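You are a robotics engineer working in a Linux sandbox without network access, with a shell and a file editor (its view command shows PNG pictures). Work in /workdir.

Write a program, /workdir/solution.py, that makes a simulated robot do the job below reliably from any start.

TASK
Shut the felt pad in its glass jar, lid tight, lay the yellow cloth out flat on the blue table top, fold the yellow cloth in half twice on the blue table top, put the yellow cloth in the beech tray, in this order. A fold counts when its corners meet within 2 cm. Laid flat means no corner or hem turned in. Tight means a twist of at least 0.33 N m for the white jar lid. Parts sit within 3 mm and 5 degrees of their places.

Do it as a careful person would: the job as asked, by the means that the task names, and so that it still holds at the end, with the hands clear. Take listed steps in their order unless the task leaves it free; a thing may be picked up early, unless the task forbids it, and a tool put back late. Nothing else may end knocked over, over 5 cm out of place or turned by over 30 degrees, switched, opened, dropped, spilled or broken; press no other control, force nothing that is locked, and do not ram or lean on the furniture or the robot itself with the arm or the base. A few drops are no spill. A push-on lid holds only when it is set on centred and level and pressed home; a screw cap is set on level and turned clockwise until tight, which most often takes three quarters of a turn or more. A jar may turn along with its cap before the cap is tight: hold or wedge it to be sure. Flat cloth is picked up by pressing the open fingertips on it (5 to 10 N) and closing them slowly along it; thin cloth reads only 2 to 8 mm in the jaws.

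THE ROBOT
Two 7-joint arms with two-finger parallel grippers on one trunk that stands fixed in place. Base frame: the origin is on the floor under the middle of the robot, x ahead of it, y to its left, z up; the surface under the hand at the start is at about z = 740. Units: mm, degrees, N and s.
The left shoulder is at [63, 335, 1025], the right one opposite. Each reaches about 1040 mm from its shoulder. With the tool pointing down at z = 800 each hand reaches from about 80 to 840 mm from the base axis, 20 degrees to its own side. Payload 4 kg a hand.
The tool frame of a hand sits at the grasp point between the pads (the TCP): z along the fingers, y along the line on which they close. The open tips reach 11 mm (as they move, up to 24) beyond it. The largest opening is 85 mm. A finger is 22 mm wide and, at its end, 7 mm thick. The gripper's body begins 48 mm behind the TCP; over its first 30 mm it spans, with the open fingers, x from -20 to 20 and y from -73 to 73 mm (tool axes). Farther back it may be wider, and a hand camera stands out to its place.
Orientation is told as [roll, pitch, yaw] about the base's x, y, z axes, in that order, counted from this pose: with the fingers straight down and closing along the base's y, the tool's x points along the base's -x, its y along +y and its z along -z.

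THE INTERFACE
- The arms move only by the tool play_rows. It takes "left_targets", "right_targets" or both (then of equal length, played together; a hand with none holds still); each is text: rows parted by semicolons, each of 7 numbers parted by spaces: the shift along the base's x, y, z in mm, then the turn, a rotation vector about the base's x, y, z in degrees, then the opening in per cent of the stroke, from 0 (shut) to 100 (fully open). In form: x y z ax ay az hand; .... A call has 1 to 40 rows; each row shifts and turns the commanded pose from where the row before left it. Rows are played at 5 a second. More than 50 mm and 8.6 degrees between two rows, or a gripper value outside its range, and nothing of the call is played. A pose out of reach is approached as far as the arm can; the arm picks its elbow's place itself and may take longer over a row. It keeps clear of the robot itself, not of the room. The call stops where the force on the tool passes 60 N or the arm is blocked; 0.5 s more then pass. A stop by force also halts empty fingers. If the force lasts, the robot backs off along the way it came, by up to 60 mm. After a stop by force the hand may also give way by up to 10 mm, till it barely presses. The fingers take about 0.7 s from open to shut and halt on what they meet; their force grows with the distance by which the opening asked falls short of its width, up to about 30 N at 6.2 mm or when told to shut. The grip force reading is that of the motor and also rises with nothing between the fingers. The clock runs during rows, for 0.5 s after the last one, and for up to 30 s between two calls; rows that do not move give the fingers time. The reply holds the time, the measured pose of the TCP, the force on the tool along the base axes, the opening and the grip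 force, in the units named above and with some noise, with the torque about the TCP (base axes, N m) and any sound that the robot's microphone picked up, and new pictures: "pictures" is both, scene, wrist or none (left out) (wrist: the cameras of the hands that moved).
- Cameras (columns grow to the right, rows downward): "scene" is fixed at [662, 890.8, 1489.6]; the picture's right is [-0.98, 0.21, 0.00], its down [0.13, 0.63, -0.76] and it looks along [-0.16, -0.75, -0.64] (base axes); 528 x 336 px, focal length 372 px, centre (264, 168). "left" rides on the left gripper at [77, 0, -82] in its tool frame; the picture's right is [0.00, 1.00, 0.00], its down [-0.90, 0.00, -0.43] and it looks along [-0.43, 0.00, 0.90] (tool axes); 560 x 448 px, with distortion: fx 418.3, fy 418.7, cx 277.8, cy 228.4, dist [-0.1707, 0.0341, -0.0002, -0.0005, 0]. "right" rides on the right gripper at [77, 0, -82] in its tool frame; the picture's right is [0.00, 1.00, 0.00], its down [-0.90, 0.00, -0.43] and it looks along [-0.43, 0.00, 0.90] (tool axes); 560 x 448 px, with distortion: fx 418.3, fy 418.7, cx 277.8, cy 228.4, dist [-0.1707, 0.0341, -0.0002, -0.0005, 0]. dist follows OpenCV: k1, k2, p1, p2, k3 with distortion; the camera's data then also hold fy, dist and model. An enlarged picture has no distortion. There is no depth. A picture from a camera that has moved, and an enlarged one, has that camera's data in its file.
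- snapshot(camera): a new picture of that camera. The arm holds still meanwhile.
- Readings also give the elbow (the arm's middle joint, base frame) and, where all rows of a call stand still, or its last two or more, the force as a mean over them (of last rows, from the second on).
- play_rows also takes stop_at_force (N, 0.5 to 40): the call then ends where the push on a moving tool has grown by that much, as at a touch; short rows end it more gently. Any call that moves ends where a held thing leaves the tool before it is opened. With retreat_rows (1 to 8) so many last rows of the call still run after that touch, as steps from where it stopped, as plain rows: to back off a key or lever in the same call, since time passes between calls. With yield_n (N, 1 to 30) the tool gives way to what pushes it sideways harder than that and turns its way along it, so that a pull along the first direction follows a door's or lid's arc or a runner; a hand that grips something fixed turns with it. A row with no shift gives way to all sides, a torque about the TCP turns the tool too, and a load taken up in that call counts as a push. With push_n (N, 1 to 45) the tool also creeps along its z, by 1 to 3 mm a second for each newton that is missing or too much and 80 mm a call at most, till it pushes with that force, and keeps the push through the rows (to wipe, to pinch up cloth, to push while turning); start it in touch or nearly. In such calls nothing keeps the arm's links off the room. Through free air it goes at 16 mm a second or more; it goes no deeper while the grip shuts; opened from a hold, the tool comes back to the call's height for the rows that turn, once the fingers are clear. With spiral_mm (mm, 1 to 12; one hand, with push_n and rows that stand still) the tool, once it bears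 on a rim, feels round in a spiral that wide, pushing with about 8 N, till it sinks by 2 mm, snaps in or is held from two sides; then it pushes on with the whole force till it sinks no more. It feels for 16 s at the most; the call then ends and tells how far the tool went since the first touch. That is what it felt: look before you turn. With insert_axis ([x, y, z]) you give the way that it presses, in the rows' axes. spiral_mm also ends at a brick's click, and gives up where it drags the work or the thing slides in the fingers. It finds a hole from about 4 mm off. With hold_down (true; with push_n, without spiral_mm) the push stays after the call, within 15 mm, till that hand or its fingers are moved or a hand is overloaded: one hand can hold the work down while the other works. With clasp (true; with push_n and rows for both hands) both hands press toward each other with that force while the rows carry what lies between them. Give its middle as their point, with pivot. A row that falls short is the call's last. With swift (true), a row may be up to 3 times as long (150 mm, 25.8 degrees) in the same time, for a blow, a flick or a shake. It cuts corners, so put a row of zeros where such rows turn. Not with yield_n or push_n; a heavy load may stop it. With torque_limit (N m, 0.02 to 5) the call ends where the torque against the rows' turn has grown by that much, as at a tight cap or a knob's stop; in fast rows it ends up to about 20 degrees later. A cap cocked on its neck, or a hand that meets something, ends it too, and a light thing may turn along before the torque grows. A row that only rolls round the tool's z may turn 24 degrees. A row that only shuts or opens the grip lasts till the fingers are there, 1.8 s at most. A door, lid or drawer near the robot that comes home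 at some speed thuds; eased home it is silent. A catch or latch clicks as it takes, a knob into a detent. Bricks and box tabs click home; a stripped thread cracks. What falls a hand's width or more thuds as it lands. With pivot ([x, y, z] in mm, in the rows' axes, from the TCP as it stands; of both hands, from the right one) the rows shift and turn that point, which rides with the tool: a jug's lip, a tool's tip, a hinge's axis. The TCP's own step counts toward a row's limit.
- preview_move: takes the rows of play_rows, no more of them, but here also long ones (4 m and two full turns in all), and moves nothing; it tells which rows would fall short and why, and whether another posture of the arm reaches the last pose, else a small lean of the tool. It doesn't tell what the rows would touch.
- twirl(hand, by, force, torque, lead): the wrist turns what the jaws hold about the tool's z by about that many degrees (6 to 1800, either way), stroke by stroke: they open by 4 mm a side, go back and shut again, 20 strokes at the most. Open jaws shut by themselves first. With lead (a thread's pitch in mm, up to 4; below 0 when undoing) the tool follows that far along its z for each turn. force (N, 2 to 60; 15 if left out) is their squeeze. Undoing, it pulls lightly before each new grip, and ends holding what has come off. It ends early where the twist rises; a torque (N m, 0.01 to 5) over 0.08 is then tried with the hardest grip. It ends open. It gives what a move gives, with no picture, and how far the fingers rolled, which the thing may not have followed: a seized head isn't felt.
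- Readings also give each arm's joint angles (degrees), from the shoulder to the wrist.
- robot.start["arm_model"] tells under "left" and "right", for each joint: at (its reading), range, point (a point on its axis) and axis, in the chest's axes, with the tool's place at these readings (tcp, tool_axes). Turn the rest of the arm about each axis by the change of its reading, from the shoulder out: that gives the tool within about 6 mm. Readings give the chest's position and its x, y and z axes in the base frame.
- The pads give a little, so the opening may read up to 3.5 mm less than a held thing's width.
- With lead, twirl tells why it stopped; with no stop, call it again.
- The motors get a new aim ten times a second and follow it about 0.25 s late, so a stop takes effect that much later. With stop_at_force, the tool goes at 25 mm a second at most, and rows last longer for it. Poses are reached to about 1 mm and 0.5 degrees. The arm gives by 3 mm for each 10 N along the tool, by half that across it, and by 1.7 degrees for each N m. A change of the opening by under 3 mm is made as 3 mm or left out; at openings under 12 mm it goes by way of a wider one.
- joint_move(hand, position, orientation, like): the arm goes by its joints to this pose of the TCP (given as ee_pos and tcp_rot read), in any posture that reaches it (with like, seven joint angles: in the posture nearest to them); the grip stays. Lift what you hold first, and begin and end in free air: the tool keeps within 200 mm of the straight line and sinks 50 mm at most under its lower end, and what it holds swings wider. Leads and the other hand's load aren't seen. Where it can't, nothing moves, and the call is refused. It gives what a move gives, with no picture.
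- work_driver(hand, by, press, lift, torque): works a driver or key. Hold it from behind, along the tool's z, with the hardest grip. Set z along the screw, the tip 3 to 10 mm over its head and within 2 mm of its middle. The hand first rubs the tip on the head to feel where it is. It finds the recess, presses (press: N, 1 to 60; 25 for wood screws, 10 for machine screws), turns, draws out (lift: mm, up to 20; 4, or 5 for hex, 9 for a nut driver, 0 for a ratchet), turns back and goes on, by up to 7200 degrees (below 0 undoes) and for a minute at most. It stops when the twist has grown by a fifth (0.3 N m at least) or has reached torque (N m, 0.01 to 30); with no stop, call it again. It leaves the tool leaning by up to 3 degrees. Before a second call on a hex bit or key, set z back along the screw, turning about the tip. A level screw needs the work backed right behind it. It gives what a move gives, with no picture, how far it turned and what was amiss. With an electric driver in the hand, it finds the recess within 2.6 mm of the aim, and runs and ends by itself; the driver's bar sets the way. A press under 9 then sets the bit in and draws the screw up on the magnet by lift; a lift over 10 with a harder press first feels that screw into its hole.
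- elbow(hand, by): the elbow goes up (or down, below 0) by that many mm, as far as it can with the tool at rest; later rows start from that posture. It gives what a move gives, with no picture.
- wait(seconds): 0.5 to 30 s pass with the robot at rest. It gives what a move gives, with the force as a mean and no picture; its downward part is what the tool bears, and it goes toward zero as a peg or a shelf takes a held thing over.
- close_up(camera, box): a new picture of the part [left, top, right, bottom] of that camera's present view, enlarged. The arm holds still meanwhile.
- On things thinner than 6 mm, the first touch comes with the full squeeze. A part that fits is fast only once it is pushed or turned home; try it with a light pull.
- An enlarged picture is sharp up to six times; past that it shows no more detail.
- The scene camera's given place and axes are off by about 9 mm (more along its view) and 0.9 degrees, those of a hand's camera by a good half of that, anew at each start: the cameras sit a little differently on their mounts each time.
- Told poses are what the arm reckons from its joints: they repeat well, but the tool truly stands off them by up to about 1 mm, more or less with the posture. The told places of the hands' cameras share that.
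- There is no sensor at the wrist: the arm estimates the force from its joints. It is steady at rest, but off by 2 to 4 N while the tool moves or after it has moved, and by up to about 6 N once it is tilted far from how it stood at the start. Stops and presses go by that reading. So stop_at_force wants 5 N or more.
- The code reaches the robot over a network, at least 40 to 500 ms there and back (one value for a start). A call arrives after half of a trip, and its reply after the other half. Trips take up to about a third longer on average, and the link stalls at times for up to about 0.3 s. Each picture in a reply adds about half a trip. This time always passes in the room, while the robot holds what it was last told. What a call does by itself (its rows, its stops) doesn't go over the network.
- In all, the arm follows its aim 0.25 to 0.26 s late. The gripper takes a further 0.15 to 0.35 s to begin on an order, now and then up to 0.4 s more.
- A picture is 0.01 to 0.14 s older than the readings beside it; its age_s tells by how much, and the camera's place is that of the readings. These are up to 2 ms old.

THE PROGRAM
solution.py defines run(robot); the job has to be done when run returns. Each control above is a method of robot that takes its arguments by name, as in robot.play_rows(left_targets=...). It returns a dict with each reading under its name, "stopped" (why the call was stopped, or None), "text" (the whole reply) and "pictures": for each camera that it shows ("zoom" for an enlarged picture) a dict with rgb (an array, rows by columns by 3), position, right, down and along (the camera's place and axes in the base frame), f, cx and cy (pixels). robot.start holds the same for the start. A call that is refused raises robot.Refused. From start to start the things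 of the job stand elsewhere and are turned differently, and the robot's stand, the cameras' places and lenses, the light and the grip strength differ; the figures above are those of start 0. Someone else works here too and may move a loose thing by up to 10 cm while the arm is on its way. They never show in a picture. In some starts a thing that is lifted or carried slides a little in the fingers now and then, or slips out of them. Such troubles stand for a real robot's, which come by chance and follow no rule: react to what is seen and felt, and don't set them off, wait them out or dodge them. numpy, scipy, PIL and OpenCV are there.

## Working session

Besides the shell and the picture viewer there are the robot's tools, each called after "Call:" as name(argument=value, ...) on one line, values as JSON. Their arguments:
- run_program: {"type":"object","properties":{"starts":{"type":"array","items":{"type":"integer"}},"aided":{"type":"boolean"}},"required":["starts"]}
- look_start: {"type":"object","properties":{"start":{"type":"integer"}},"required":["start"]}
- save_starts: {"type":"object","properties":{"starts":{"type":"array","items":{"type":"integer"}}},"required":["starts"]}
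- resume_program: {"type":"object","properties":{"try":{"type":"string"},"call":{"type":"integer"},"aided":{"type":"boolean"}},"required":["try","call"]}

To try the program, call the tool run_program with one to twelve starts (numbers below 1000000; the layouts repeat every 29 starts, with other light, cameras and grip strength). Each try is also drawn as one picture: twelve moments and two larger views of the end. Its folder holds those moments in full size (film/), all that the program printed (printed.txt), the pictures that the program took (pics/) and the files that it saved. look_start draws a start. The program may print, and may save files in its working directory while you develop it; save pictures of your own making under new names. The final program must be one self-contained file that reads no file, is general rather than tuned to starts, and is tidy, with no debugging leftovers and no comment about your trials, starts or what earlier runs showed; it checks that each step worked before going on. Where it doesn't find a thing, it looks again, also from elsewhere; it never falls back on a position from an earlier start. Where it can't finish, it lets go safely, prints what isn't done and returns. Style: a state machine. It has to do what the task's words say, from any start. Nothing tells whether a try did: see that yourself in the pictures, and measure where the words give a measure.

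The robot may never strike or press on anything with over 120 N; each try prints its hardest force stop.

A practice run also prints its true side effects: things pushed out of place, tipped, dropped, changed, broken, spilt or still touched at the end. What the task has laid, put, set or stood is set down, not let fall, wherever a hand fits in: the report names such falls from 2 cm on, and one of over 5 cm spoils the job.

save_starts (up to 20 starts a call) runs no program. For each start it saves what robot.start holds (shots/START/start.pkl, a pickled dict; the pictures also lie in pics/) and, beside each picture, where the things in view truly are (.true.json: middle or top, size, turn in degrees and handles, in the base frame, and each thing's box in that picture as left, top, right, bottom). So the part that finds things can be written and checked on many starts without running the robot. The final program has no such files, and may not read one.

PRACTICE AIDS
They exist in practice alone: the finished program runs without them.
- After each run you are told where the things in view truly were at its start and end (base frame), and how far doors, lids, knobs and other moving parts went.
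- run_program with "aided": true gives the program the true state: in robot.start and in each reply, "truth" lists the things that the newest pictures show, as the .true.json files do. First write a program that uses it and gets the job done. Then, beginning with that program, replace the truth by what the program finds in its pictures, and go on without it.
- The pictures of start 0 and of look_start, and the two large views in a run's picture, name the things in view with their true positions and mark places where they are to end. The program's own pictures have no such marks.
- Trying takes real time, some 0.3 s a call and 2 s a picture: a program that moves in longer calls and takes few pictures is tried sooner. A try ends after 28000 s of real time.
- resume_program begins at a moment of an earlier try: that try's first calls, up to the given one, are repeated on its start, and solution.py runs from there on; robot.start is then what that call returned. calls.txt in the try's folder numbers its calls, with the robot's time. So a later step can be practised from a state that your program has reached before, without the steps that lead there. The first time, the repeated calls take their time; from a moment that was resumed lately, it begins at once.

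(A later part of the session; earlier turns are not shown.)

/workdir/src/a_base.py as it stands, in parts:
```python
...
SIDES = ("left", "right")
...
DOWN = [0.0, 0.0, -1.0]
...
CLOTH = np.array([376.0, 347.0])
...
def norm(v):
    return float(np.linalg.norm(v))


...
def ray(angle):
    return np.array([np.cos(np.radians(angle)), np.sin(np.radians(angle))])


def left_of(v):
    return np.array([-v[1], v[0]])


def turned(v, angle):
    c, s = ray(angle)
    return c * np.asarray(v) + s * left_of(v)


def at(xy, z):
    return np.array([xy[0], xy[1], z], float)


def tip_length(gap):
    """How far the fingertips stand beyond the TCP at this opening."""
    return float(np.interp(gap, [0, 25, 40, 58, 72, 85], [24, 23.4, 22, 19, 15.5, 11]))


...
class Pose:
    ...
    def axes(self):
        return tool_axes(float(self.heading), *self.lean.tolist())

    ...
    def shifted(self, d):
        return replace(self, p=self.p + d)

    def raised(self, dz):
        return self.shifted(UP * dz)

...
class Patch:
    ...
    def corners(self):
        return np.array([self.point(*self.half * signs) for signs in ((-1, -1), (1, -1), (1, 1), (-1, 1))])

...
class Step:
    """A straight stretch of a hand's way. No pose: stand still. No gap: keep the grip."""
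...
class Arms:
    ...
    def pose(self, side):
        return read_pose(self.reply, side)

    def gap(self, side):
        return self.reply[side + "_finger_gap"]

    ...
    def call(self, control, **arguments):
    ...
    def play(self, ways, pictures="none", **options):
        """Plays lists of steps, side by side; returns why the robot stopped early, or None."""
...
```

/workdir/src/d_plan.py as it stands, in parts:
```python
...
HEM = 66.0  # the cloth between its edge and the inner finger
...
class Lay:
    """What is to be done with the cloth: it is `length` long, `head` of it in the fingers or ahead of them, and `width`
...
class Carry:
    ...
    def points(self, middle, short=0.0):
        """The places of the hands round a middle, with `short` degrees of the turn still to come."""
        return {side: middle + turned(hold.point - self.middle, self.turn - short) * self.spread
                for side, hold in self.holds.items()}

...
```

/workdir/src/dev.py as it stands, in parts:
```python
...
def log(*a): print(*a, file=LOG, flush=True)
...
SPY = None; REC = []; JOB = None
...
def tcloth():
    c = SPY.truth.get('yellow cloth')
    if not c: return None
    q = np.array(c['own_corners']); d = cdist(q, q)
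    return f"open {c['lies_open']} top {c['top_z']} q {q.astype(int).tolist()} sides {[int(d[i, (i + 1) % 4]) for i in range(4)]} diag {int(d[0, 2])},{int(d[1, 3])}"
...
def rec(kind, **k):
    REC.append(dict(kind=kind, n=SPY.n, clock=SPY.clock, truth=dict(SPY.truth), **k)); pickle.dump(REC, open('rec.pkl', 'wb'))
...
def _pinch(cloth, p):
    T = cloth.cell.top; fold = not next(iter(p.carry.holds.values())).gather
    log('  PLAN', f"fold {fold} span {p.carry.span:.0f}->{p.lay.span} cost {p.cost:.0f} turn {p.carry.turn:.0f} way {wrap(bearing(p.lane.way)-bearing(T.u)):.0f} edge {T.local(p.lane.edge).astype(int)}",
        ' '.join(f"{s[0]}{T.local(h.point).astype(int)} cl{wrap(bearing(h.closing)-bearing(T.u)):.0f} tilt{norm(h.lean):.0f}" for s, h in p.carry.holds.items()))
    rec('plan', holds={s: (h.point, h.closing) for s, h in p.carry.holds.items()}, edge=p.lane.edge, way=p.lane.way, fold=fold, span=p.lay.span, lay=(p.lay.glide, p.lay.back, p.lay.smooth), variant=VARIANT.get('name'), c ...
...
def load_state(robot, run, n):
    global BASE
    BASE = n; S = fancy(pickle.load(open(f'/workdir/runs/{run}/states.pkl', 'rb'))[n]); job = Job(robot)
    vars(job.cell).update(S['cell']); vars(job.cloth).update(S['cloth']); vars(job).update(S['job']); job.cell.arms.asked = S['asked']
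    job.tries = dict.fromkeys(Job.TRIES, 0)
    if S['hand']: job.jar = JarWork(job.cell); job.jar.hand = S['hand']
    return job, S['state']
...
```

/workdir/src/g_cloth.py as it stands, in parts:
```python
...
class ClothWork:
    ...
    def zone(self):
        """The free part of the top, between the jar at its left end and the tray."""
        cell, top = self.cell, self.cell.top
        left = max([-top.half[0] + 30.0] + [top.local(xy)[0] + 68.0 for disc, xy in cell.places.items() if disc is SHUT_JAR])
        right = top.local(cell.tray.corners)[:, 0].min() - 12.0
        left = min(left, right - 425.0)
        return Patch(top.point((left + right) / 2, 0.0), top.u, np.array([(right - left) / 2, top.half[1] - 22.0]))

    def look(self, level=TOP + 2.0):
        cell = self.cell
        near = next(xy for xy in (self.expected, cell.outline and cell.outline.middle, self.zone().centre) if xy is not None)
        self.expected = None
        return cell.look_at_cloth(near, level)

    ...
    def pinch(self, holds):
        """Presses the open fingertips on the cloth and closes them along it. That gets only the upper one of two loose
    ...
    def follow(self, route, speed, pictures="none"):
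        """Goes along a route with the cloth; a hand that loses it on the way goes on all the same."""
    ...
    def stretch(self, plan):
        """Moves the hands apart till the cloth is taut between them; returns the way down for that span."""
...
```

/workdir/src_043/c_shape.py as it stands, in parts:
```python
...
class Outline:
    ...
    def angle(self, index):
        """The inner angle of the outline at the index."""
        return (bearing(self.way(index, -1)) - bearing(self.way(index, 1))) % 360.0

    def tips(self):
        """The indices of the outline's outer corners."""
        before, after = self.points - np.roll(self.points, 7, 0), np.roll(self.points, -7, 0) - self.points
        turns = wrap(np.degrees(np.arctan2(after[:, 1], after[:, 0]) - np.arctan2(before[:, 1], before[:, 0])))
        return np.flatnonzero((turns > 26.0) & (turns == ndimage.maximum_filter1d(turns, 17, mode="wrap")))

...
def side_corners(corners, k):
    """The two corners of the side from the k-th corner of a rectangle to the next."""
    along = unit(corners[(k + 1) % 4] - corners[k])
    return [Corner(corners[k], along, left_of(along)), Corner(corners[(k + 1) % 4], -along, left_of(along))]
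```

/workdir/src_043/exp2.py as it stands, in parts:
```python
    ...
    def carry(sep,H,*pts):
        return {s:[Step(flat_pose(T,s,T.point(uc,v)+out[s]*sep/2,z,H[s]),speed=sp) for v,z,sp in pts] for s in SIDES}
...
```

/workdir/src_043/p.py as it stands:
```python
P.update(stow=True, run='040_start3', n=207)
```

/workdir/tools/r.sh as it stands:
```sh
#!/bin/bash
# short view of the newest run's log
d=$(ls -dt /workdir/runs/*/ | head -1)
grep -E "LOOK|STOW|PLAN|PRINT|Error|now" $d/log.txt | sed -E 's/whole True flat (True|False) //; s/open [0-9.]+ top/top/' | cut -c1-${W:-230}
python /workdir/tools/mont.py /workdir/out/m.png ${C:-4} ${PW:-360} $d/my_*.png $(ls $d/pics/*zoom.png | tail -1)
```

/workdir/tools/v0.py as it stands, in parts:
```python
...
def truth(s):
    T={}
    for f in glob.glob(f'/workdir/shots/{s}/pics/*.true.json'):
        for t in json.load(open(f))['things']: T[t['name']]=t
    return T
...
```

View /workdir/out/m.png

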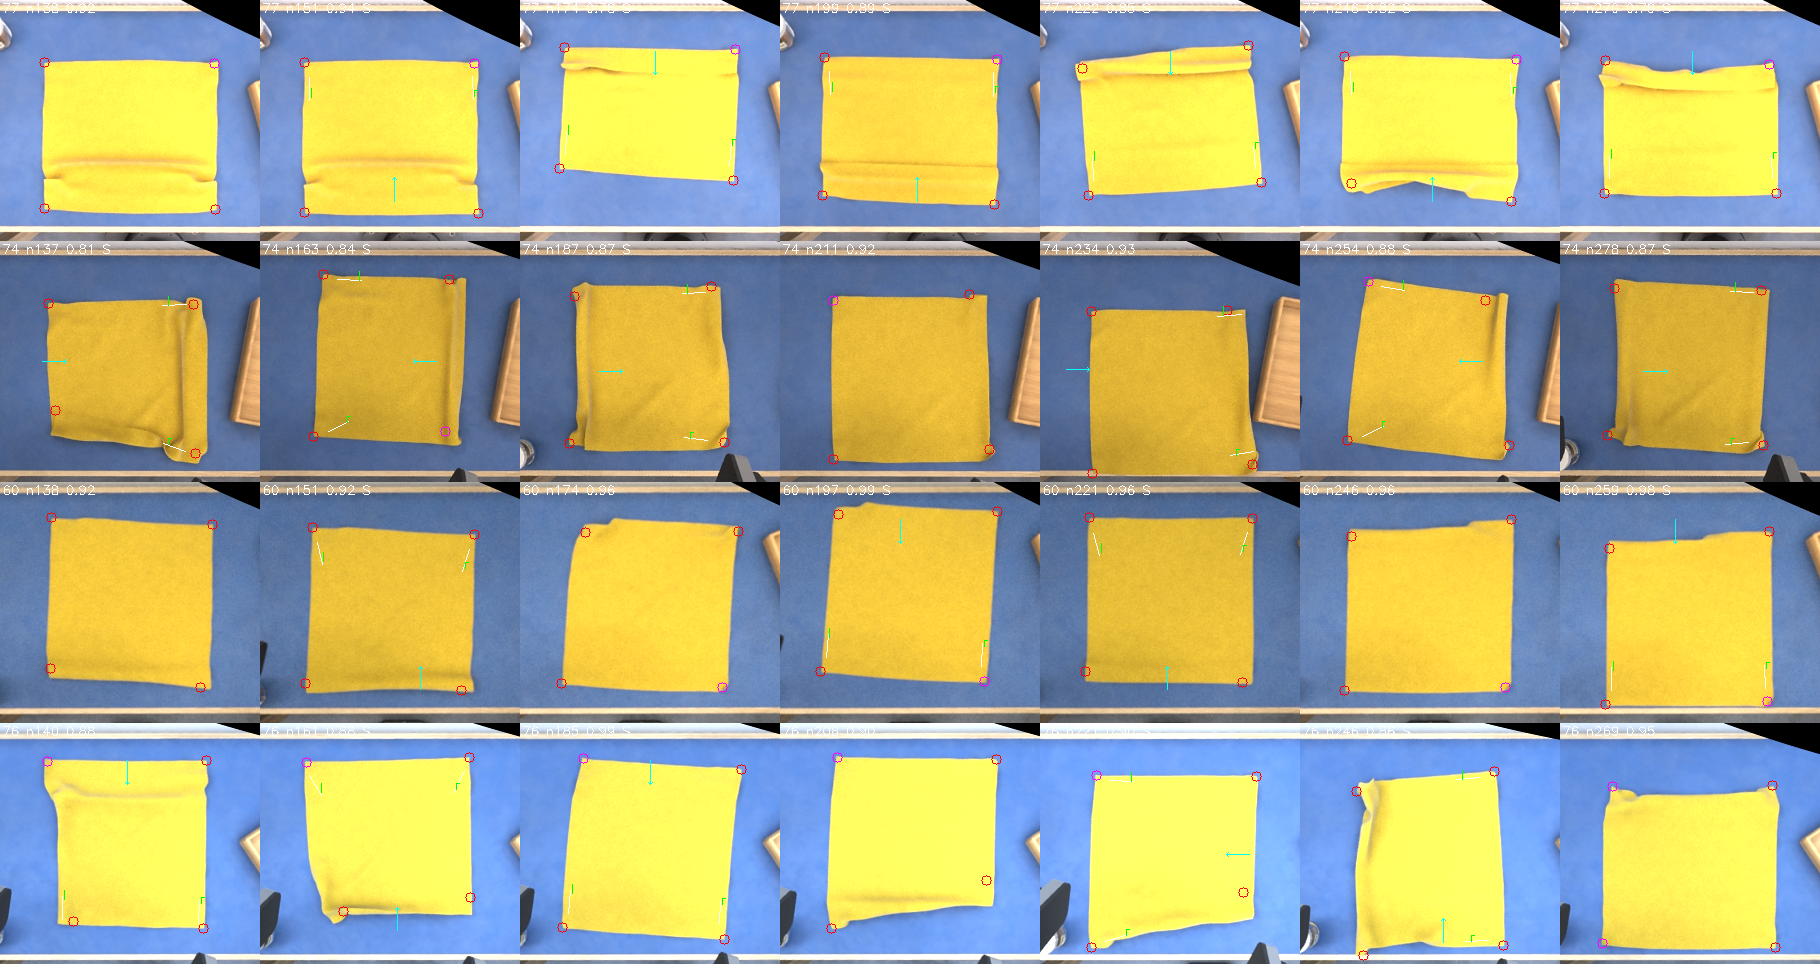

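```bash
cd /workdir && grep -n "STATE" runs/045_start78/log.txt | head -20; grep -n "STATE" runs/045_start82/log.txt | head -14; grep -E "LOOK|PLAN" runs/045_start78/log.txt | head -12 | cut -c1-250; cat src/p.py; cat tools/b.sh; sed -n '/STATE flatten n=124/,/STATE flatten n=14/p' runs/045_start78/log.txt | cut -c1-250
```

```text
1:STATE begin n=0 t=0 real=0
5:STATE search n=3 t=16.4 real=14
10:STATE calibrate n=9 t=26.1 real=30
17:STATE stand_jar n=19 t=48.4 real=52
18:STATE calibrate n=19 t=48.4 real=52
25:STATE pad n=29 t=69.8 real=77
47:STATE pad n=45 t=102.8 real=108
48:STATE lid n=45 t=102.8 real=108
68:STATE tighten n=60 t=168.7 real=179
73:STATE search n=63 t=176.4 real=184
78:STATE tighten n=69 t=186.0 real=193
104:STATE park n=92 t=250.1 real=255
114:STATE flatten n=100 t=270.1 real=271
137:STATE flatten n=124 t=326.4 real=402
161:STATE flatten n=147 t=378.8 real=498
180:STATE second_fold n=167 t=422.6 real=576
201:STATE tug n=189 t=478.8 real=709
218:STATE stow n=207 t=520.7 real=779
235:STATE check n=226 t=566.3 real=861
240:STATE flatten n=229 t=569.8 real=865
1:STATE begin n=0 t=0 real=0
5:STATE search n=3 t=12.9 real=8
13:STATE calibrate n=15 t=34.4 real=33
20:STATE stand_jar n=25 t=55.2 real=54
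21:STATE calibrate n=25 t=55.2 real=54
28:STATE pad n=35 t=76.2 real=78
44:STATE pad n=46 t=100.8 real=101
45:STATE lid n=46 t=100.8 real=101
64:STATE tighten n=60 t=165.9 real=171
90:STATE park n=83 t=228.5 real=231
101:STATE flatten n=91 t=248.1 real=246
124:STATE flatten n=115 t=300.4 real=398
148:STATE flatten n=138 t=354.2 real=494
160:STATE flatten n=151 t=376.1 real=519
  LOOK share 0.229 whole True flat False sides [215. 160. 221. 124.] miss None TRUE open 0.22 top 802.0 q [[545, 24, 741], [480, -81, 741], [653, -26, 742], [663, 129, 767]] sides [123, 181, 157, 160] diag 119,279
  PLAN fold False span 171->370.0 cost 54 turn -46 way -180 edge [18  0] l[-126  138] cl-36 tilt0 r[-2 20] cl136 tilt0
  LOOK share 0.528 whole True flat False sides [335.  99. 367. 292.] miss None TRUE open 0.53 top 787.0 q [[477, 1, 741], [310, 243, 741], [447, 139, 745], [688, 242, 741]] sides [294, 172, 262, 320] diag 141,378
  PLAN fold False span 307->378.0 cost 5 turn 41 way 90 edge [-124 -188] l[-320  145] cl-123 tilt0 r[-87 -53] cl-133 tilt0
  LOOK share 1.001 whole True flat True sides [374. 352. 375. 351.] miss None TRUE open 0.99 top 748.0 q [[680, -101, 741], [332, -80, 741], [347, 293, 741], [696, 267, 741]] sides [348, 373, 349, 368] diag 515,502
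  PLAN fold True span 353->0.0 cost 5 turn 3 way 90 edge [-124 -149] l[-315   22] cl87 tilt0 r[36  6] cl87 tilt0
  LOOK share 0.507 whole True flat False sides [375. 178. 378. 178.] miss 5 TRUE open 0.52 top 750.0 q [[351, -110, 741], [350, -104, 743], [344, 271, 743], [347, 268, 741]] sides [6, 375, 4, 378] diag 381,372
  PLAN fold True span 156->0.0 cost 55 turn 22 way 22 edge [-225  -18] l[-126   14] cl1 tilt0 r[-125 -141] cl1 tilt8
  LOOK share 0.269 whole True flat False sides [177. 169. 212. 187.] miss 34 TRUE open 0.28 top 766.0 q [[381, 133, 741], [441, 110, 753], [412, 153, 745], [418, 160, 744]] sides [65, 52, 9, 45] diag 37,55
  LOOK share 0.271 whole True flat False sides [170. 167. 212. 192.] miss 34 TRUE open 0.28 top 774.0 q [[435, 56, 741], [487, 33, 749], [469, 72, 753], [474, 82, 752]] sides [57, 43, 11, 48] diag 39,50
  LOOK share 0.277 whole True flat False sides [178. 189. 171. 196.] miss 15 TRUE open 0.27 top 776.0 q [[473, -223, 762], [489, -235, 755], [507, -230, 754], [518, -221, 756]] sides [21, 18, 14, 45] diag 35,32
  LOOK share 0.288 whole True flat False sides [182. 193. 175. 200.] miss 22 TRUE open 0.27 top 776.0 q [[473, -223, 762], [489, -235, 755], [507, -230, 754], [518, -221, 756]] sides [21, 18, 14, 45] diag 35,32
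P = dict(run='043_start62', n=360)
def trial(c, O):
    sweep(c, *ideal(O, 3))
    rub(c, *ideal(O, 1), 24., [-35., 35.])
#!/bin/bash
# build: b.sh [extra files...]
cd /workdir/src; cat [a-h]_*.py "$@" > ../solution.py; cd ..; python -m py_compile solution.py && python -m pyflakes solution.py 2>/dev/null | grep -v "imported but\|redefinition" | head; wc -l solution.py; date
STATE flatten n=124 t=326.4 real=402
[126] 331.9s 23r travel<look {'pictures': 'wrist'} |l [ 396.3  179.8 1244.8] h-25 l[ 25 -12] F[ 1.1 -0.1 -0.2] Mz-0.06 gap 85.2/0 |r [ 415.8 -500.3 1060.1] h-25 l[0 0] F[ 1.6 -1.1  2.9] Mz0.01 gap 85.2/0
  LOOK share 0.528 whole True flat False sides [335.  99. 367. 292.] miss None TRUE open 0.53 top 787.0 q [[477, 1, 741], [310, 243, 741], [447, 139, 745], [688, 242, 741]] sides [294, 172, 262, 320] diag 141,378
[127] Nones close_up _look<flatten {'camera': 'left', 'box': [107, 77, 384, 360]}
[129] 335.9s 11r retire<rehearse  |l [ 415.9  502.1 1060.7] h25 l[0 0] F[-0.6 -0.9  0.1] Mz0.03 gap 85.2/0
  PLAN fold False span 307->378.0 cost 5 turn 41 way 90 edge [-124 -188] l[-320  145] cl-123 tilt0 r[-87 -53] cl-133 tilt0
[132] 342.2s 26r travel<set_on  |l [660.6 271.9 830.9] h-123 l[0 0] F[-0.3  0.6  0.5] Mz-0.04 gap 50.4/0 |r [460.1  35.8 831.3] h47 l[0 0] F[ 0.4 -2.6  1.4] Mz0.02 gap 50.4/0
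[133] 343.3s 2r set_on<pinch  |l [661.3 271.6 774.2] h-123 l[0 0] F[0.5 0.1 0.6] Mz0.09 gap 50.4/0 |r [460.8  36.6 774.3] h47 l[0 0] F[ 1.2 -3.9  2.1] Mz-0.04 gap 50.4/0
[134] 345.8s 9r press<pinch {'push_n': 8.0} |l [662.3 271.5 762.2] h-123 l[0 0] F[-2.3  1.1  9.6] Mz-0.06 gap 50.9/2 |r [460.4  35.8 762.5] h47 l[0 0] F[ 0.6 -4.6  9. ] Mz0.11 gap 50.4/1
[135] 353.7s 12r pinch<lay_down {'push_n': 8.0} |l [647.9 280.7 765.7] h-123 l[0 0] F[ 3.3 -0.2  8.6] Mz-0.07 gap 4.1/4 |r [449.   48.  765.9] h48 l[0 0] F[ 2.7 -3.7  8.1] Mz0.07 gap 4.8/4
[136] 355.7s 4r pinch<lay_down  |l [646.3 281.3 766.1] h-123 l[0 0] F[ 3.4 -2.   1.6] Mz-0.15 gap 2.4/38 |r [446.6  48.1 766.3] h48 l[0 0] F[ 0.5 -4.2  1.3] Mz-0.04 gap 2.4/38
[137] 359.2s 14r follow<lay_down  |l [ 400.3  161.8 1142.1] h-83 l[0 0] F[ 2.9  1.  -0.2] Mz-0.13 gap 2.4/38 |r [ 401.1 -146.3 1144.2] h88 l[0 0] F[ 2.4 -0.7  0.5] Mz-0.07 gap 2.4/38
[138] 360.1s 1r follow<stretch  |l [ 400.6  160.5 1144.4] h-82 l[0 0] F[ 0.4  0.8 -1. ] Mz-0.02 gap 2.4/38 |r [ 401.9 -144.5 1144.1] h87 l[0 0] F[ 1.6 -2.1  0.7] Mz0.01 gap 2.4/37
[139] 362.5s 10r stretch<lay_down {'stop_at_force': 5.0} |l [ 400.7  181.8 1143.8] h-82 l[0 0] F[ 0.2 -0.9 -0.1] Mz-0.08 gap 2.4/38 |r [ 400.7 -165.6 1144.2] h88 l[0 0] F[ 1.6 -0.1 -0.3] Mz0.01 gap 2.4/38
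      ! stopped in row 8 (left hand): the force on the tool changed by as much as was asked; the commanded pose now lies on the row's line, as far along as the tool got
  STRETCH 307 -> 343
[140] 364.4s 5r follow<lay_down  |l [ 246.5  257.3 1143.8] h-83 l[0 0] F[ 1.3 -0.8  0.1] Mz-0.15 gap 2.4/37 |r [ 247.3  -86.5 1143.8] h88 l[0 0] F[ 1.3 -1.7  1. ] Mz-0.05 gap 2.4/38
[141] 365.8s wait lay_down<spread_out {'seconds': 0.8}
[142] 370.6s 20r follow<lay_down  |l [612.4 258.8 818.5] h-83 l[0 0] F[-0.5 -0.2  0. ] Mz-0.09 gap 2.4/37 |r [613.5 -84.8 818. ] h87 l[0 0] F[ 0.2 -2.4  0.6] Mz-0.02 gap 2.4/38
[143] 372.2s 5r follow<lay_down  |l [615.7 258.8 769.2] h-82 l[0 0] F[ 0.9 -1.4  1. ] Mz-0.05 gap 2.4/38 |r [617.6 -85.3 769.4] h88 l[0 0] F[ 1.6 -0.9  0.5] Mz0.12 gap 2.4/38
[144] 373.7s 4r release<lay_down {'push_n': 4.0} |l [616.8 258.5 766.2] h-82 l[0 0] F[ 0.4 -2.6  3.9] Mz0.0 gap 2.4/38 |r [617.4 -85.1 766.4] h88 l[0 0] F[ 0.7 -1.7  3.3] Mz0.08 gap 2.4/38
[145] 376.0s 8r release<lay_down {'push_n': 4.0} |l [641.6 262.  762.4] h-82 l[0 0] F[-0.5 -0.1  4.2] Mz0.01 gap 49.9/0 |r [642.5 -86.7 762.9] h88 l[0 0] F[ 0.3 -3.5  3. ] Mz0.1 gap 49.9/1
[146] 377.5s 4r release<lay_down {'push_n': 6.0} |l [646.8 272.1 762.4] h-82 l[0 0] F[-1.  -4.7  6.5] Mz-0.08 gap 49.9/1 |r [647.8 -97.  762.6] h88 l[0 0] F[0.9 1.4 5.2] Mz-0.06 gap 50.4/1
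[147] 378.8s 3r release<lay_down  |l [647.1 276.1 829.3] h-82 l[0 0] F[ 2.2  1.2 -2.2] Mz-0.09 gap 49.7/0 |r [ 648.5 -101.   829.7] h88 l[0 0] F[ 1.4 -1.7  0. ] Mz-0.01 gap 49.9/0
STATE flatten n=147 t=378.8 real=498
```

```bash
cd /workdir && cp -r src src_045 && cat > src/exp11.py <<'EOF'

KK = [0]
def shot(c, tag):
    if not P.get('pics', True): return
    ims = [SPY.snapshot(camera=s)['pictures'][s]['rgb'][130:, 40:520, ::-1] for s in SIDES]
    im = np.vstack(ims).copy(); cv2.putText(im, f'{KK[0]} {tag}', (5, 28), 0, 1.0, (0, 0, 255), 2)
    cv2.imwrite(f'my_{KK[0]:03d}_{tag}.png', im); KK[0] += 1
def kinds(O):
    q = np.array(SPY.truth['yellow cloth']['own_corners'], float); out = []; tips = O.tips()
    for p in q:
        dt = np.linalg.norm(O.points[tips] - p[:2], axis=1)
        good = dt.min() < 7 and abs(O.angle(tips[dt.argmin()]) - 90) < 22 and p[2] < 746
        out.append('ok' if good else 'up' if p[2] >= 746 else 'under')
    return q, out
_pinches = pinches
def pinches(table, corners, outline, fussy):
    found = _pinches(table, corners, outline, fussy)
    if P.get('outside') and len(corners) == 2:
        mid = (corners[0].point + corners[1].point) / 2
        found = [h for h in found if all(ray(p.heading) @ (p.p[:2] - mid) > -60 for p in h.values())] or found
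    return found
def edge_plan(c, O, V, edges=('far', 'near')):
    T = c.cell.top; C = O.corners(); q, kind = kinds(O); options = []
    for k in range(4):
        ends = side_corners(C, k); name = 'far' if ends[0].inward @ T.v < -0.8 else 'near' if ends[0].inward @ T.v > 0.8 else 'side'
        good = sum(kind[np.argmin(np.linalg.norm(q[:, :2] - e.point, axis=1))] == 'ok' for e in ends)
        options.append((-good, edges.index(name) if name in edges else 5, k))
    for _, _, k in sorted(options):
        ends = [replace(e, exact=True, **V.get('corner', {})) for e in side_corners(C, k)]
        apart = norm(ends[0].point - ends[1].point); length = CLOTH.sum() - min(CLOTH, key=lambda s: abs(s - apart))
        plan = c.plan(O, ends, Lay(c.zone(), length, 380.0, V.get('head', HEM), span=V.get('span', 378.0), **V.get('lay', dict(glide=55.0, short=10.0, back=6.0))))
        if plan: return plan
def bring(c, plan):
    c.pinch(plan.carry.holds); shot(c, 'pinched')
    c.follow(plan.lift, 220.0)
    run = c.stretch(plan) if plan.lay.span > plan.carry.span else plan.run
    shot(c, 'hung')
    c.follow(run[:1], 180.0); c.arms.call("wait", seconds=0.8); c.follow(run[1:-1], 160.0); shot(c, 'glide')
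    c.follow(run[-1:], 60.0); shot(c, 'landed')
    mid = np.mean([p.p[:2] for p in run[-1].values()], axis=0); across = left_of(plan.lane.way)
    out = {s: -turned(h.closing, plan.carry.turn) for s, h in plan.carry.holds.items()}
    side = {s: across * np.sign(across @ (p.p[:2] - mid)) for s, p in run[-1].items()}
    c.trail, c.expected = plan.lane.way, plan.lane.edge + plan.lane.way * plan.lay.length / 2
    return out, side, plan.lane.way
def bear(c, force=4.0):
    c.arms.play({s: [Step(rows=4)] for s in SIDES}, push_n=force, insert_axis=DOWN)
def slide(c, shifts, gap=None, force=4.0, rows=6, dz=0.0):
    A = c.arms; ways = {}
    for s, d in shifts.items():
        shrunk = 0.0 if gap is None else tip_length(A.gap(s)) - tip_length(gap)
        ways[s] = [Step(A.pose(s).shifted(at(d, dz) + shrunk * A.pose(s).axes[:, 2]), gap, rows=rows, ramp=True), Step(rows=2)]
    A.play(ways, **(dict(push_n=force, insert_axis=DOWN) if force else {}))
def up(c, dz=70.0):
    c.arms.play({s: [Step(c.arms.pose(s).raised(dz), speed=150.0)] for s in SIDES})
def main(robot):
    global JOB
    JOB, state = load_state(robot, P['run'], P['n']); c = JOB.cloth
    O = c.look()
    for V in P['variants']:
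        plan = edge_plan(c, O, V); _pinch(c, plan)
        out, side, way = bring(c, plan)
        V['release'](c, out, side, way)
        O = c.look(); log('  now', V['name'], kinds(O)[1])
EOF
cat > src/p.py <<'EOF'
def r0(c, out, side, way):
    bear(c); shot(c, 'borne')
    slide(c, {s: out[s] * 10 for s in SIDES}, 20.0, rows=3); shot(c, 'open20')
    slide(c, {s: out[s] * 15 for s in SIDES}, 50.0, rows=3); shot(c, 'open50')
    up(c, 30); shot(c, 'up'); up(c, 40)
P = dict(run='045_start78', n=147, outside=True, variants=[dict(name='v0', release=r0)] * 2)
EOF
tools/b.sh dev.py exp11.py p.py; sed -n 150,156p runs/045_start78/calls.txt | cut -c1-150; grep -c . runs/045_start78/calls.txt; head -5 runs/045_start78/calls.txt | cut -c1-200
```

```text
2164 solution.py
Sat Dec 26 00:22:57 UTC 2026
150 384.3 s close_up
151 386.5 s preview_move
152 389.4 s play_rows
153 389.6 s preview_move
154 389.8 s preview_move
155 394.5 s play_rows
156 395.6 s play_rows
392
1 8.5 s joint_move
2 16.4 s joint_move
3 16.6 s snapshot
4 16.9 s preview_move
5 19.6 s play_rows
```

Call:
resume_program(try="045_start78", call=147, aided=true)

```text
start 78: the program ran to its end; ended at 497 s after 91 calls; force stops 0; side effects: none; picture: runs/046_start78/film.png
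truly, at the start (base frame, mm): glass jar middle [584.0, 212.0, 770.0], turned 70.0 degrees; felt pad middle [395.0, 94.0, 752.0], turned -66.0 degrees; white jar lid middle [436.0, 321.0, 747.0], turned 2.0 degrees; yellow cloth middle [572.0, 6.0, 762.0], its own corners [[545.0, 24.0, 741.0], [480.0, -81.0, 741.0], [653.0, -26.0, 742.0], [663.0, 129.0, 767.0]], 22% lying open; blue table top top [500.0, -40.0, 740.0], turned 90.0 degrees; cloth tray top [566.0, -329.0, 746.0], turned -93.0 degrees; beech tray middle [566.0, -329.0, 757.0], turned -93.0 degrees
truly, at the end (base frame, mm): glass jar middle [667.0, 424.0, 770.0], turned 46.0 degrees; white jar lid middle [667.0, 424.0, 796.0], turned 46.0 degrees; yellow cloth middle [485.0, 82.0, 742.0], its own corners [[604.0, -103.0, 741.0], [314.0, -103.0, 741.0], [315.0, 270.0, 741.0], [664.0, 257.0, 741.0]], 92% lying open; blue table top top [500.0, -40.0, 740.0], turned 90.0 degrees; cloth tray top [566.0, -329.0, 746.0], turned -93.0 degrees; beech tray middle [566.0, -329.0, 757.0], turned -93.0 degrees
```

```bash
cd /workdir; C=8 PW=240 tools/r.sh; cat tools/mont.py
```

```text
  LOOK share 0.959 sides [359. 330. 372. 354.] miss None TRUE top 758.0 q [[668, -72, 749], [314, -40, 741], [356, 329, 741], [680, 284, 741]] sides [355, 371, 327, 356] diag 508,488
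  PLAN fold False span 341->378.0 cost 0 turn 2 way 90 edge [-124 -188] l[-321  132] cl-92 tilt0 r[ 19 119] cl-92 tilt0
      ! stopped in row 5 (right hand): the force on the tool changed by as much as was asked; the commanded pose now lies on the row's line, as far along as the tool got
  LOOK share 0.971 sides [372. 355. 372. 353.] miss None TRUE top 762.0 q [[681, -97, 743], [325, -100, 741], [326, 272, 741], [680, 264, 741]] sides [356, 372, 354, 361] diag 512,508
  now v0 ['ok', 'under', 'ok', 'ok']
  PLAN fold False span 354->378.0 cost 0 turn -0 way 90 edge [-124 -173] l[-303  130] cl-90 tilt0 r[ 49 130] cl-90 tilt0
      ! stopped in row 4 (right hand): the force on the tool changed by as much as was asked; the commanded pose now lies on the row's line, as far along as the tool got
  LOOK share 0.929 sides [372. 348. 373. 317.] miss None TRUE top 759.0 q [[604, -103, 741], [314, -103, 741], [315, 270, 741], [664, 257, 741]] sides [290, 373, 349, 364] diag 471,502
  now v0 ['under', 'under', 'ok', 'ok']
import sys, cv2, numpy as np, os
# usage: mont.py out cols width files...
out,cols,w=sys.argv[1],int(sys.argv[2]),int(sys.argv[3]); ims=[]
for f in sys.argv[4:]:
    im=cv2.imread(f); h=int(w*0.8); s=min(w/im.shape[1],h/im.shape[0])
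    im=cv2.resize(im,None,fx=s,fy=s,interpolation=cv2.INTER_AREA if s<1 else cv2.INTER_CUBIC)
    c=np.zeros((h,w,3),np.uint8); c[:im.shape[0],:im.shape[1]]=im[:h,:w]
    cv2.putText(c,os.path.basename(f)[:-4],(3,14),0,0.5,(0,0,255),1); ims.append(c)
while len(ims)%cols: ims.append(ims[0]*0)
cv2.imwrite(out,np.vstack([np.hstack(ims[i:i+cols]) for i in range(0,len(ims),cols)]))
```

View /workdir/out/m.png

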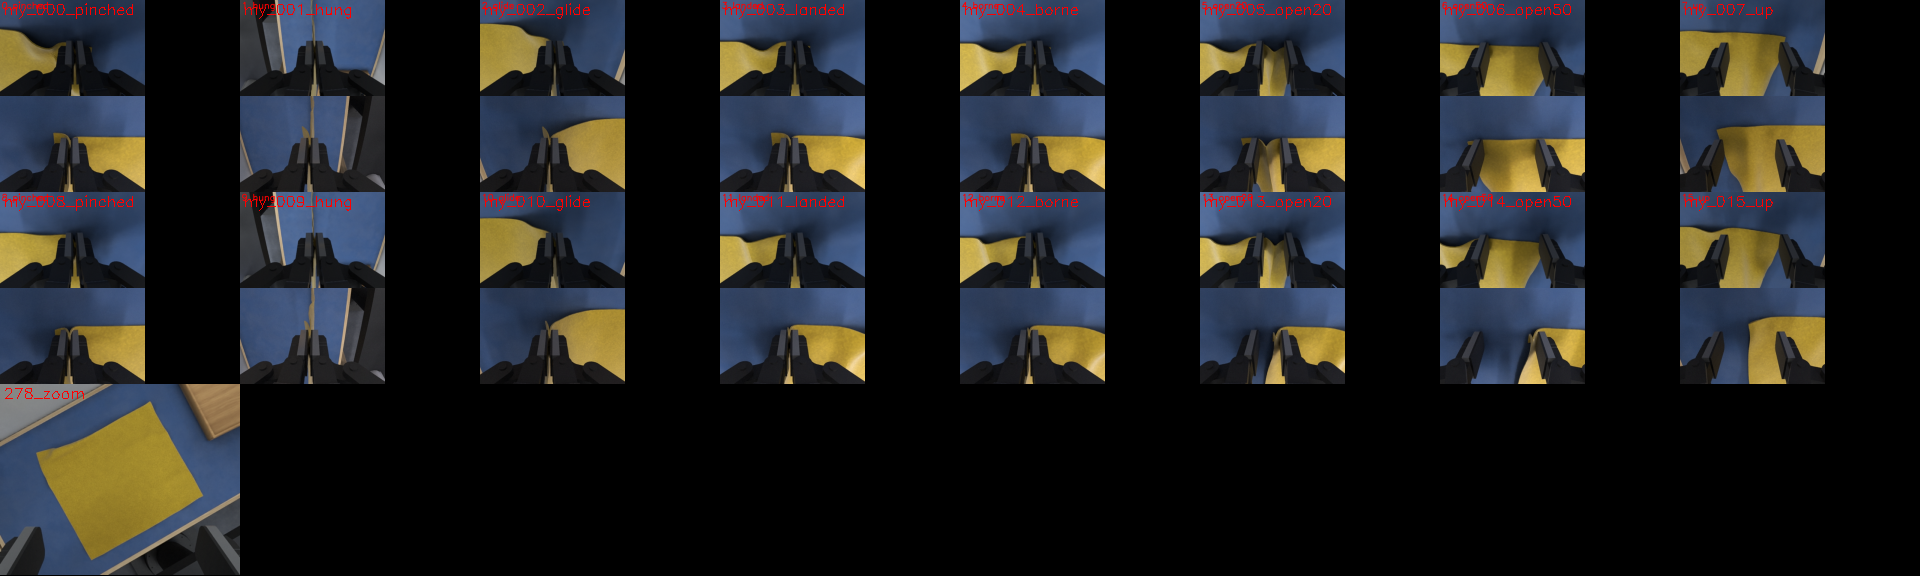

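```bash
cd /workdir && cat > tools/m2.py <<'EOF'
# m2.py cols scale x0 x1 y0 y1 files : stacked left/right wrist crops
import sys, cv2, numpy as np, os
cols=int(sys.argv[1]); sc=float(sys.argv[2]); x0,x1,y0,y1=map(int,sys.argv[3:7]); ims=[]
for f in sys.argv[7:]:
    im=cv2.imread(f); h=im.shape[0]//2
    im=np.vstack([im[y0:y1,x0:x1],im[h+y0:h+y1,x0:x1]]); im=np.clip(255*(im/255.)**0.65,0,255).astype(np.uint8)
    im=cv2.resize(im,None,fx=sc,fy=sc,interpolation=cv2.INTER_AREA if sc<1 else cv2.INTER_CUBIC)
    cv2.putText(im,os.path.basename(f)[3:-4],(3,14),0,0.5,(0,0,255),1); ims.append(im)
while len(ims)%cols: ims.append(ims[0]*0)
cv2.imwrite('/workdir/out/m.png',np.vstack([np.hstack(ims[i:i+cols]) for i in range(0,len(ims),cols)]))
EOF
python tools/m2.py 8 1.0 120 360 60 260 runs/046_start78/my_*.png
```

```text
(no output)
```

View /workdir/out/m.png

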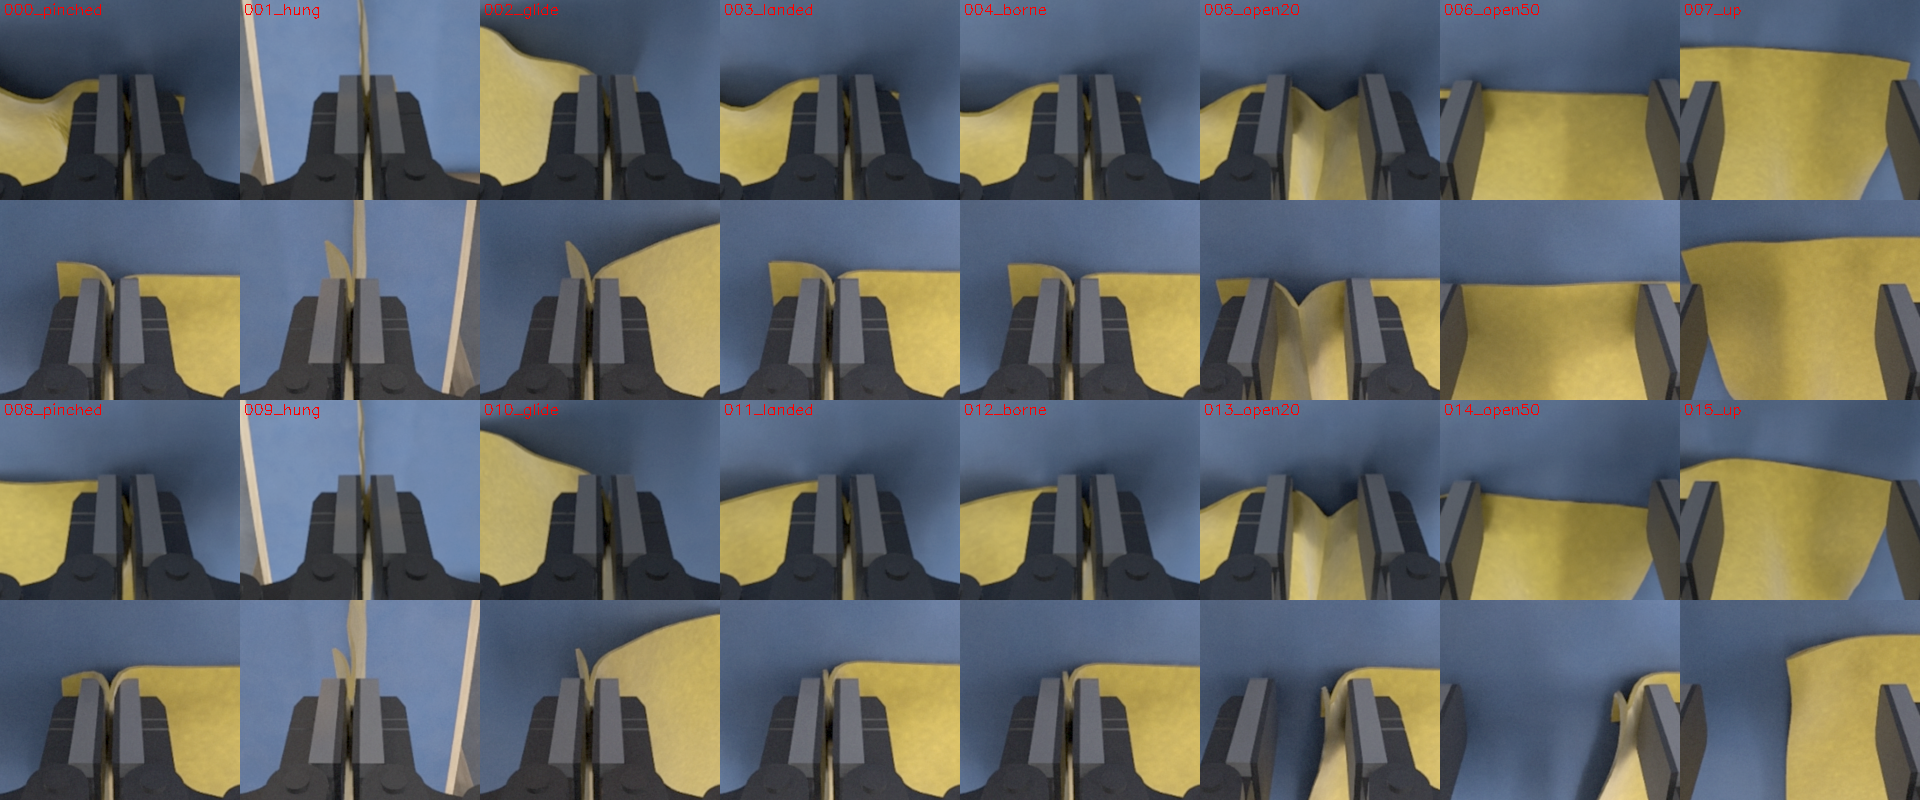

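```bash
cd /workdir && for r in 045_start78 045_start82; do sed -n '/STATE second_fold/,/STATE tug/p' runs/$r/log.txt | cut -c1-230 | head -24; done; python - <<'EOF'
import pickle, cv2, numpy as np
ims=[]
for run,ns in (('045_start78',(170,192,210,228)),('045_start82',(174,197))):
    R=[r for r in pickle.load(open(f'/workdir/runs/{run}/rec.pkl','rb')) if r['kind']=='look' and r['n'] in ns]
    for r in R:
        im=r['zoom']['rgb'][:,:,::-1]; s=min(620/im.shape[1],500/im.shape[0]); im=cv2.resize(im,None,fx=s,fy=s); c=np.zeros((500,620,3),np.uint8); c[:im.shape[0],:im.shape[1]]=im; ims.append(c)
while len(ims)%3: ims.append(ims[0]*0)
cv2.imwrite('/workdir/out/m.png',np.vstack([np.hstack(ims[i:i+3]) for i in range(0,len(ims),3)]))
EOF
```

```text
STATE second_fold n=167 t=422.6 real=576
[169] 427.9s 22r travel<look {'pictures': 'wrist'} |l [ 343.9  150.7 1245.3] h-33 l[ 24 -15] F[0.5 0.7 0. ] Mz-0.16 gap 85.2/0 |r [ 417.1 -499.6 1059.6] h-25 l[0 0] F[-0.2 -2.5  1.6] Mz-0.07 gap 85.2/0
  LOOK share 0.507 whole True flat False sides [375. 178. 378. 178.] miss 5 TRUE open 0.52 top 750.0 q [[351, -110, 741], [350, -104, 743], [344, 271, 743], [347, 268, 741]] sides [6, 375, 4, 378] diag 381,372
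[170] Nones close_up _look<second_fold {'camera': 'left', 'box': [121, 47, 440, 330]}
[172] 434.9s 11r retire<rehearse  |l [ 415.2  500.9 1059.1] h25 l[0 0] F[ 1.5 -0.1 -0.7] Mz0.03 gap 85.2/0
  PLAN fold True span 156->0.0 cost 55 turn 22 way 22 edge [-225  -18] l[-126   14] cl1 tilt0 r[-125 -141] cl1 tilt8
[175] 442.6s 33r travel<set_on  |l [516.5  91.5 833.1] h1 l[0 0] F[ 0.3  0.2 -0.8] Mz0.05 gap 50.4/0 |r [366.5  90.2 831.6] h-179 l[8 0] F[ 0.6 -3.1  2.8] Mz0.15 gap 50.4/0
[176] 443.8s 2r set_on<pinch  |l [514.6  93.1 773. ] h1 l[0 0] F[0.1 0.2 0.1] Mz-0.04 gap 50.4/0 |r [367.6  91.4 774.5] h-179 l[8 0] F[ 0.7 -2.7  1.3] Mz0.07 gap 50.4/0
[177] 446.3s 9r press<pinch {'push_n': 8.0} |l [515.1  92.6 762.6] h1 l[0 0] F[-0.7  1.4  8.3] Mz0.07 gap 50.9/1
[178] 455.8s 12r pinch<lay_down {'push_n': 8.0} |l [515.9  93.6 765.7] h1 l[0 0] F[ 0.8 -0.3  7.7] Mz-0.05 gap 4.3/4
[179] 457.3s 4r pinch<lay_down  |l [514.6  93.4 766.1] h1 l[0 0] F[ 1.7 -0.8  0.7] Mz0.02 gap 1.7/38
[180] 459.4s 7r pinch<lay_down  |l [514.7  93.5 816.4] h1 l[0 0] F[ 0.3  0.  -1.6] Mz-0.15 gap 1.7/38 |r [367.3  91.7 774.3] h-179 l[8 0] F[ 2.4 -1.5  0.4] Mz0.03 gap 60.5/0
[181] 462.1s 6r pinch<lay_down  |r [366.9  91.9 774.5] h-179 l[8 0] F[ 2.5 -1.5  0.8] Mz-0.01 gap 4.1/38
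[182] 464.6s 8r follow<lay_down  |l [472.7  37.  997.4] h22 l[0 0] F[ 1.4  0.3 -0.2] Mz-0.12 gap 1.7/38 |r [334.3 -20.3 997.6] h-158 l[11  4] F[ 1.2 -0.7  0.1] Mz-0.11 gap 4.1/37
[183] 466.9s 8r follow<lay_down  |l [519.  299.6 996.8] h23 l[0 0] F[0.8 0.6 0.2] Mz-0.05 gap 1.7/38 |r [376.3 239.9 999.1] h-157 l[22  9] F[ 0.3 -3.2 -0.3] Mz-0.07 gap 4.1/38
[184] 468.4s wait lay_down<fold {'seconds': 0.8}
[185] 471.6s 12r follow<lay_down  |l [609.4  83.8 796.9] h22 l[0 0] F[1.1 0.8 0.7] Mz-0.11 gap 1.7/38 |r [470.1  26.  800.1] h-157 l[11  5] F[-0.6 -3.   1.2] Mz0.15 gap 4.1/38
[186] 472.9s 3r follow<lay_down  |l [615.9  66.2 770.4] h23 l[0 0] F[0.8 1.5 1.2] Mz-0.09 gap 1.7/38 |r [478.1   9.7 774. ] h-157 l[11  5] F[-1.9 -1.4  6.9] Mz0.04 gap 4.1/38
[187] 474.4s 4r release<lay_down {'push_n': 4.0} |l [616.2  66.1 769. ] h23 l[0 0] F[1.2 2.4 3.9] Mz0.04 gap 1.7/38 |r [478.9   8.4 774.6] h-157 l[11  5] F[-0.4 -2.1  5.5] Mz0.03 gap 4.1/38
[188] 476.7s 8r release<lay_down {'push_n': 4.0} |l [626.4  43.3 763.9] h23 l[0 0] F[-0.9  2.1  2.3] Mz-0.07 gap 49.9/1 |r [488.1 -14.7 769.3] h-157 l[11  5] F[ 1.8 -1.8  2. ] Mz0.17 gap 49.9/0
[189] 478.8s 3r release<lay_down  |l [625.9  43.4 832.1] h23 l[0 0] F[ 0.2 -0.4 -0.4] Mz-0.12 gap 49.7/0 |r [488.1 -15.3 838.9] h-157 l[11  5] F[ 1.5 -1.8  0.3] Mz0.01 gap 49.7/0
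STATE tug n=189 t=478.8 real=709
STATE second_fold n=171 t=422.5 real=608
[173] 428.7s 27r travel<look {'pictures': 'wrist'} |l [ 303.4  428.8 1246.4] h21 l[26 10] F[ 0.6 -0.5  1.6] Mz-0.06 gap 85.2/0 |r [ 416.7 -499.7 1059.8] h-25 l[0 0] F[ 2.1 -0.7 -1.2] Mz0.01 gap 85.2/0
  LOOK share 0.501 whole True flat False sides [371. 176. 377. 171.] miss 4 TRUE open 0.5 top 765.0 q [[510, 272, 745], [524, 290, 741], [225, 520, 741], [223, 511, 741]] sides [23, 377, 9, 373] diag 377,373
[174] Nones close_up _look<second_fold {'camera': 'left', 'box': [122, 62, 444, 322]}
[176] 435.2s 11r retire<rehearse  |l [ 108.3  722.4 1059.6] h84 l[0 0] F[ 0.7 -1.8  0.8] Mz0.06 gap 85.2/0
  PLAN fold True span 151->0.0 cost 142 turn 16 way 22 edge [-272  -56] l[-170  -50] cl6 tilt0 r[-154 -201] cl6 tilt32
[179] 441.0s 25r travel<set_on  |l [460.4 522.3 831.4] h51 l[0 0] F[ 0.1 -0.2  0.5] Mz0.0 gap 49.9/0 |r [364.8 402.4 833.6] h51 l[20 25] F[ 0.  -0.4 -0.6] Mz0.27 gap 49.9/0
[180] 442.1s 2r set_on<pinch  |l [461.7 521.9 774.5] h51 l[0 0] F[ 1.4 -1.8  4. ] Mz-0.04 gap 50.5/1 |r [365.5 403.1 775.9] h51 l[20 25] F[-0.8 -0.8 -2.7] Mz0.22 gap 49.9/0
[181] 444.5s 9r press<pinch {'push_n': 8.0} |l [461.5 522.3 762.9] h51 l[0 0] F[-0.5 -0.3  6. ] Mz0.12 gap 50.5/1
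[182] 445.9s 4r press<pinch {'push_n': 8.0} |l [461.6 522.3 762.8] h51 l[0 0] F[-1.1 -0.6  8.5] Mz0.13 gap 50.5/2
[183] 454.1s 12r pinch<lay_down {'push_n': 8.0} |l [462.3 522.6 765.8] h51 l[0 0] F[-0.6 -1.2  8.2] Mz0.01 gap 3.7/5
[184] 455.4s 4r pinch<lay_down  |l [462.1 521.9 767.3] h51 l[0 0] F[ 0.5 -1.1 -0.3] Mz0.0 gap 3.1/5
[185] 457.4s 7r pinch<lay_down  |l [461.2 522.1 817.3] h51 l[0 0] F[-0.3 -0.7  0.4] Mz-0.08 gap 3.1/5 |r [365.5 402.7 775.1] h51 l[20 25] F[-1.1 -0.4 -2.1] Mz0.16 gap 60.1/0
[186] 460.4s 6r pinch<lay_down  |r [365.6 402.7 775.4] h51 l[20 25] F[-1.3  0.1 -1.5] Mz0.18 gap 3.7/39
[187] 462.7s 8r follow<lay_down  |l [510.5 502.9 996.8] h67 l[0 0] F[ 0.6 -1.8  0.6] Mz-0.04 gap 3.1/4 |r [449.5 358.3 997.8] h67 l[14 33] F[ 1.7 -1.5 -0.5] Mz0.48 gap 3.7/40
[188] 465.8s 8r follow<lay_down  |l [334.8 690.6 995.9] h68 l[0 0] F[ 1.7 -2.2  0.3] Mz0.19 gap 3.1/4 |r [278.6 539.6 995.8] h68 l[ 8 49] F[-1.4 -0.7 -3. ] Mz-0.04 gap 3.1/40
[189] 467.1s wait lay_down<fold {'seconds': 0.8}
[190] 470.1s 12r follow<lay_down  |l [550.  601.6 797.6] h67 l[0 0] F[-1.2 -1.9 -0.5] Mz0.07 gap 3.1/5 |r [486.6 452.5 799.4] h67 l[18 44] F[0.  2.1 0.5] Mz0.22 gap 3.1/40
[191] 471.5s 4r follow<lay_down  |l [567.5 594.3 769.4] h68 l[0 0] F[-0.5 -1.7  2.5] Mz0.11 gap 3.1/5 |r [507.5 445.  773.8] h67 l[19 45] F[-0.5  1.5  3.2] Mz0.17 gap 3.7/39
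[192] 472.9s 4r release<lay_down {'push_n': 4.0} |l [567.7 594.2 768.9] h68 l[0 0] F[-0.9 -1.6  3.4] Mz0.12 gap 3.1/5 |r [508.1 444.3 773.1] h67 l[19 45] F[0.5 1.1 3.5] Mz0.28 gap 3.7/40
[193] 475.1s 8r release<lay_down {'push_n': 4.0} |l [590.2 584.8 763.7] h68 l[0 0] F[0.9 0.4 2.4] Mz-0.05 gap 49.9/1 |r [531.  438.  761.8] h67 l[19 45] F[-3.7 -4.3  4.6] Mz0.22 gap 50.5/2
[194] 477.0s 3r release<lay_down  |l [589.8 585.3 832.4] h68 l[0 0] F[0.8 1.1 0.1] Mz0.09 gap 49.9/0 |r [529.3 437.2 824. ] h67 l[19 44] F[-0.2 -1.1 -1.4] Mz0.33 gap 50.5/0
STATE tug n=194 t=477.0 real=719
```

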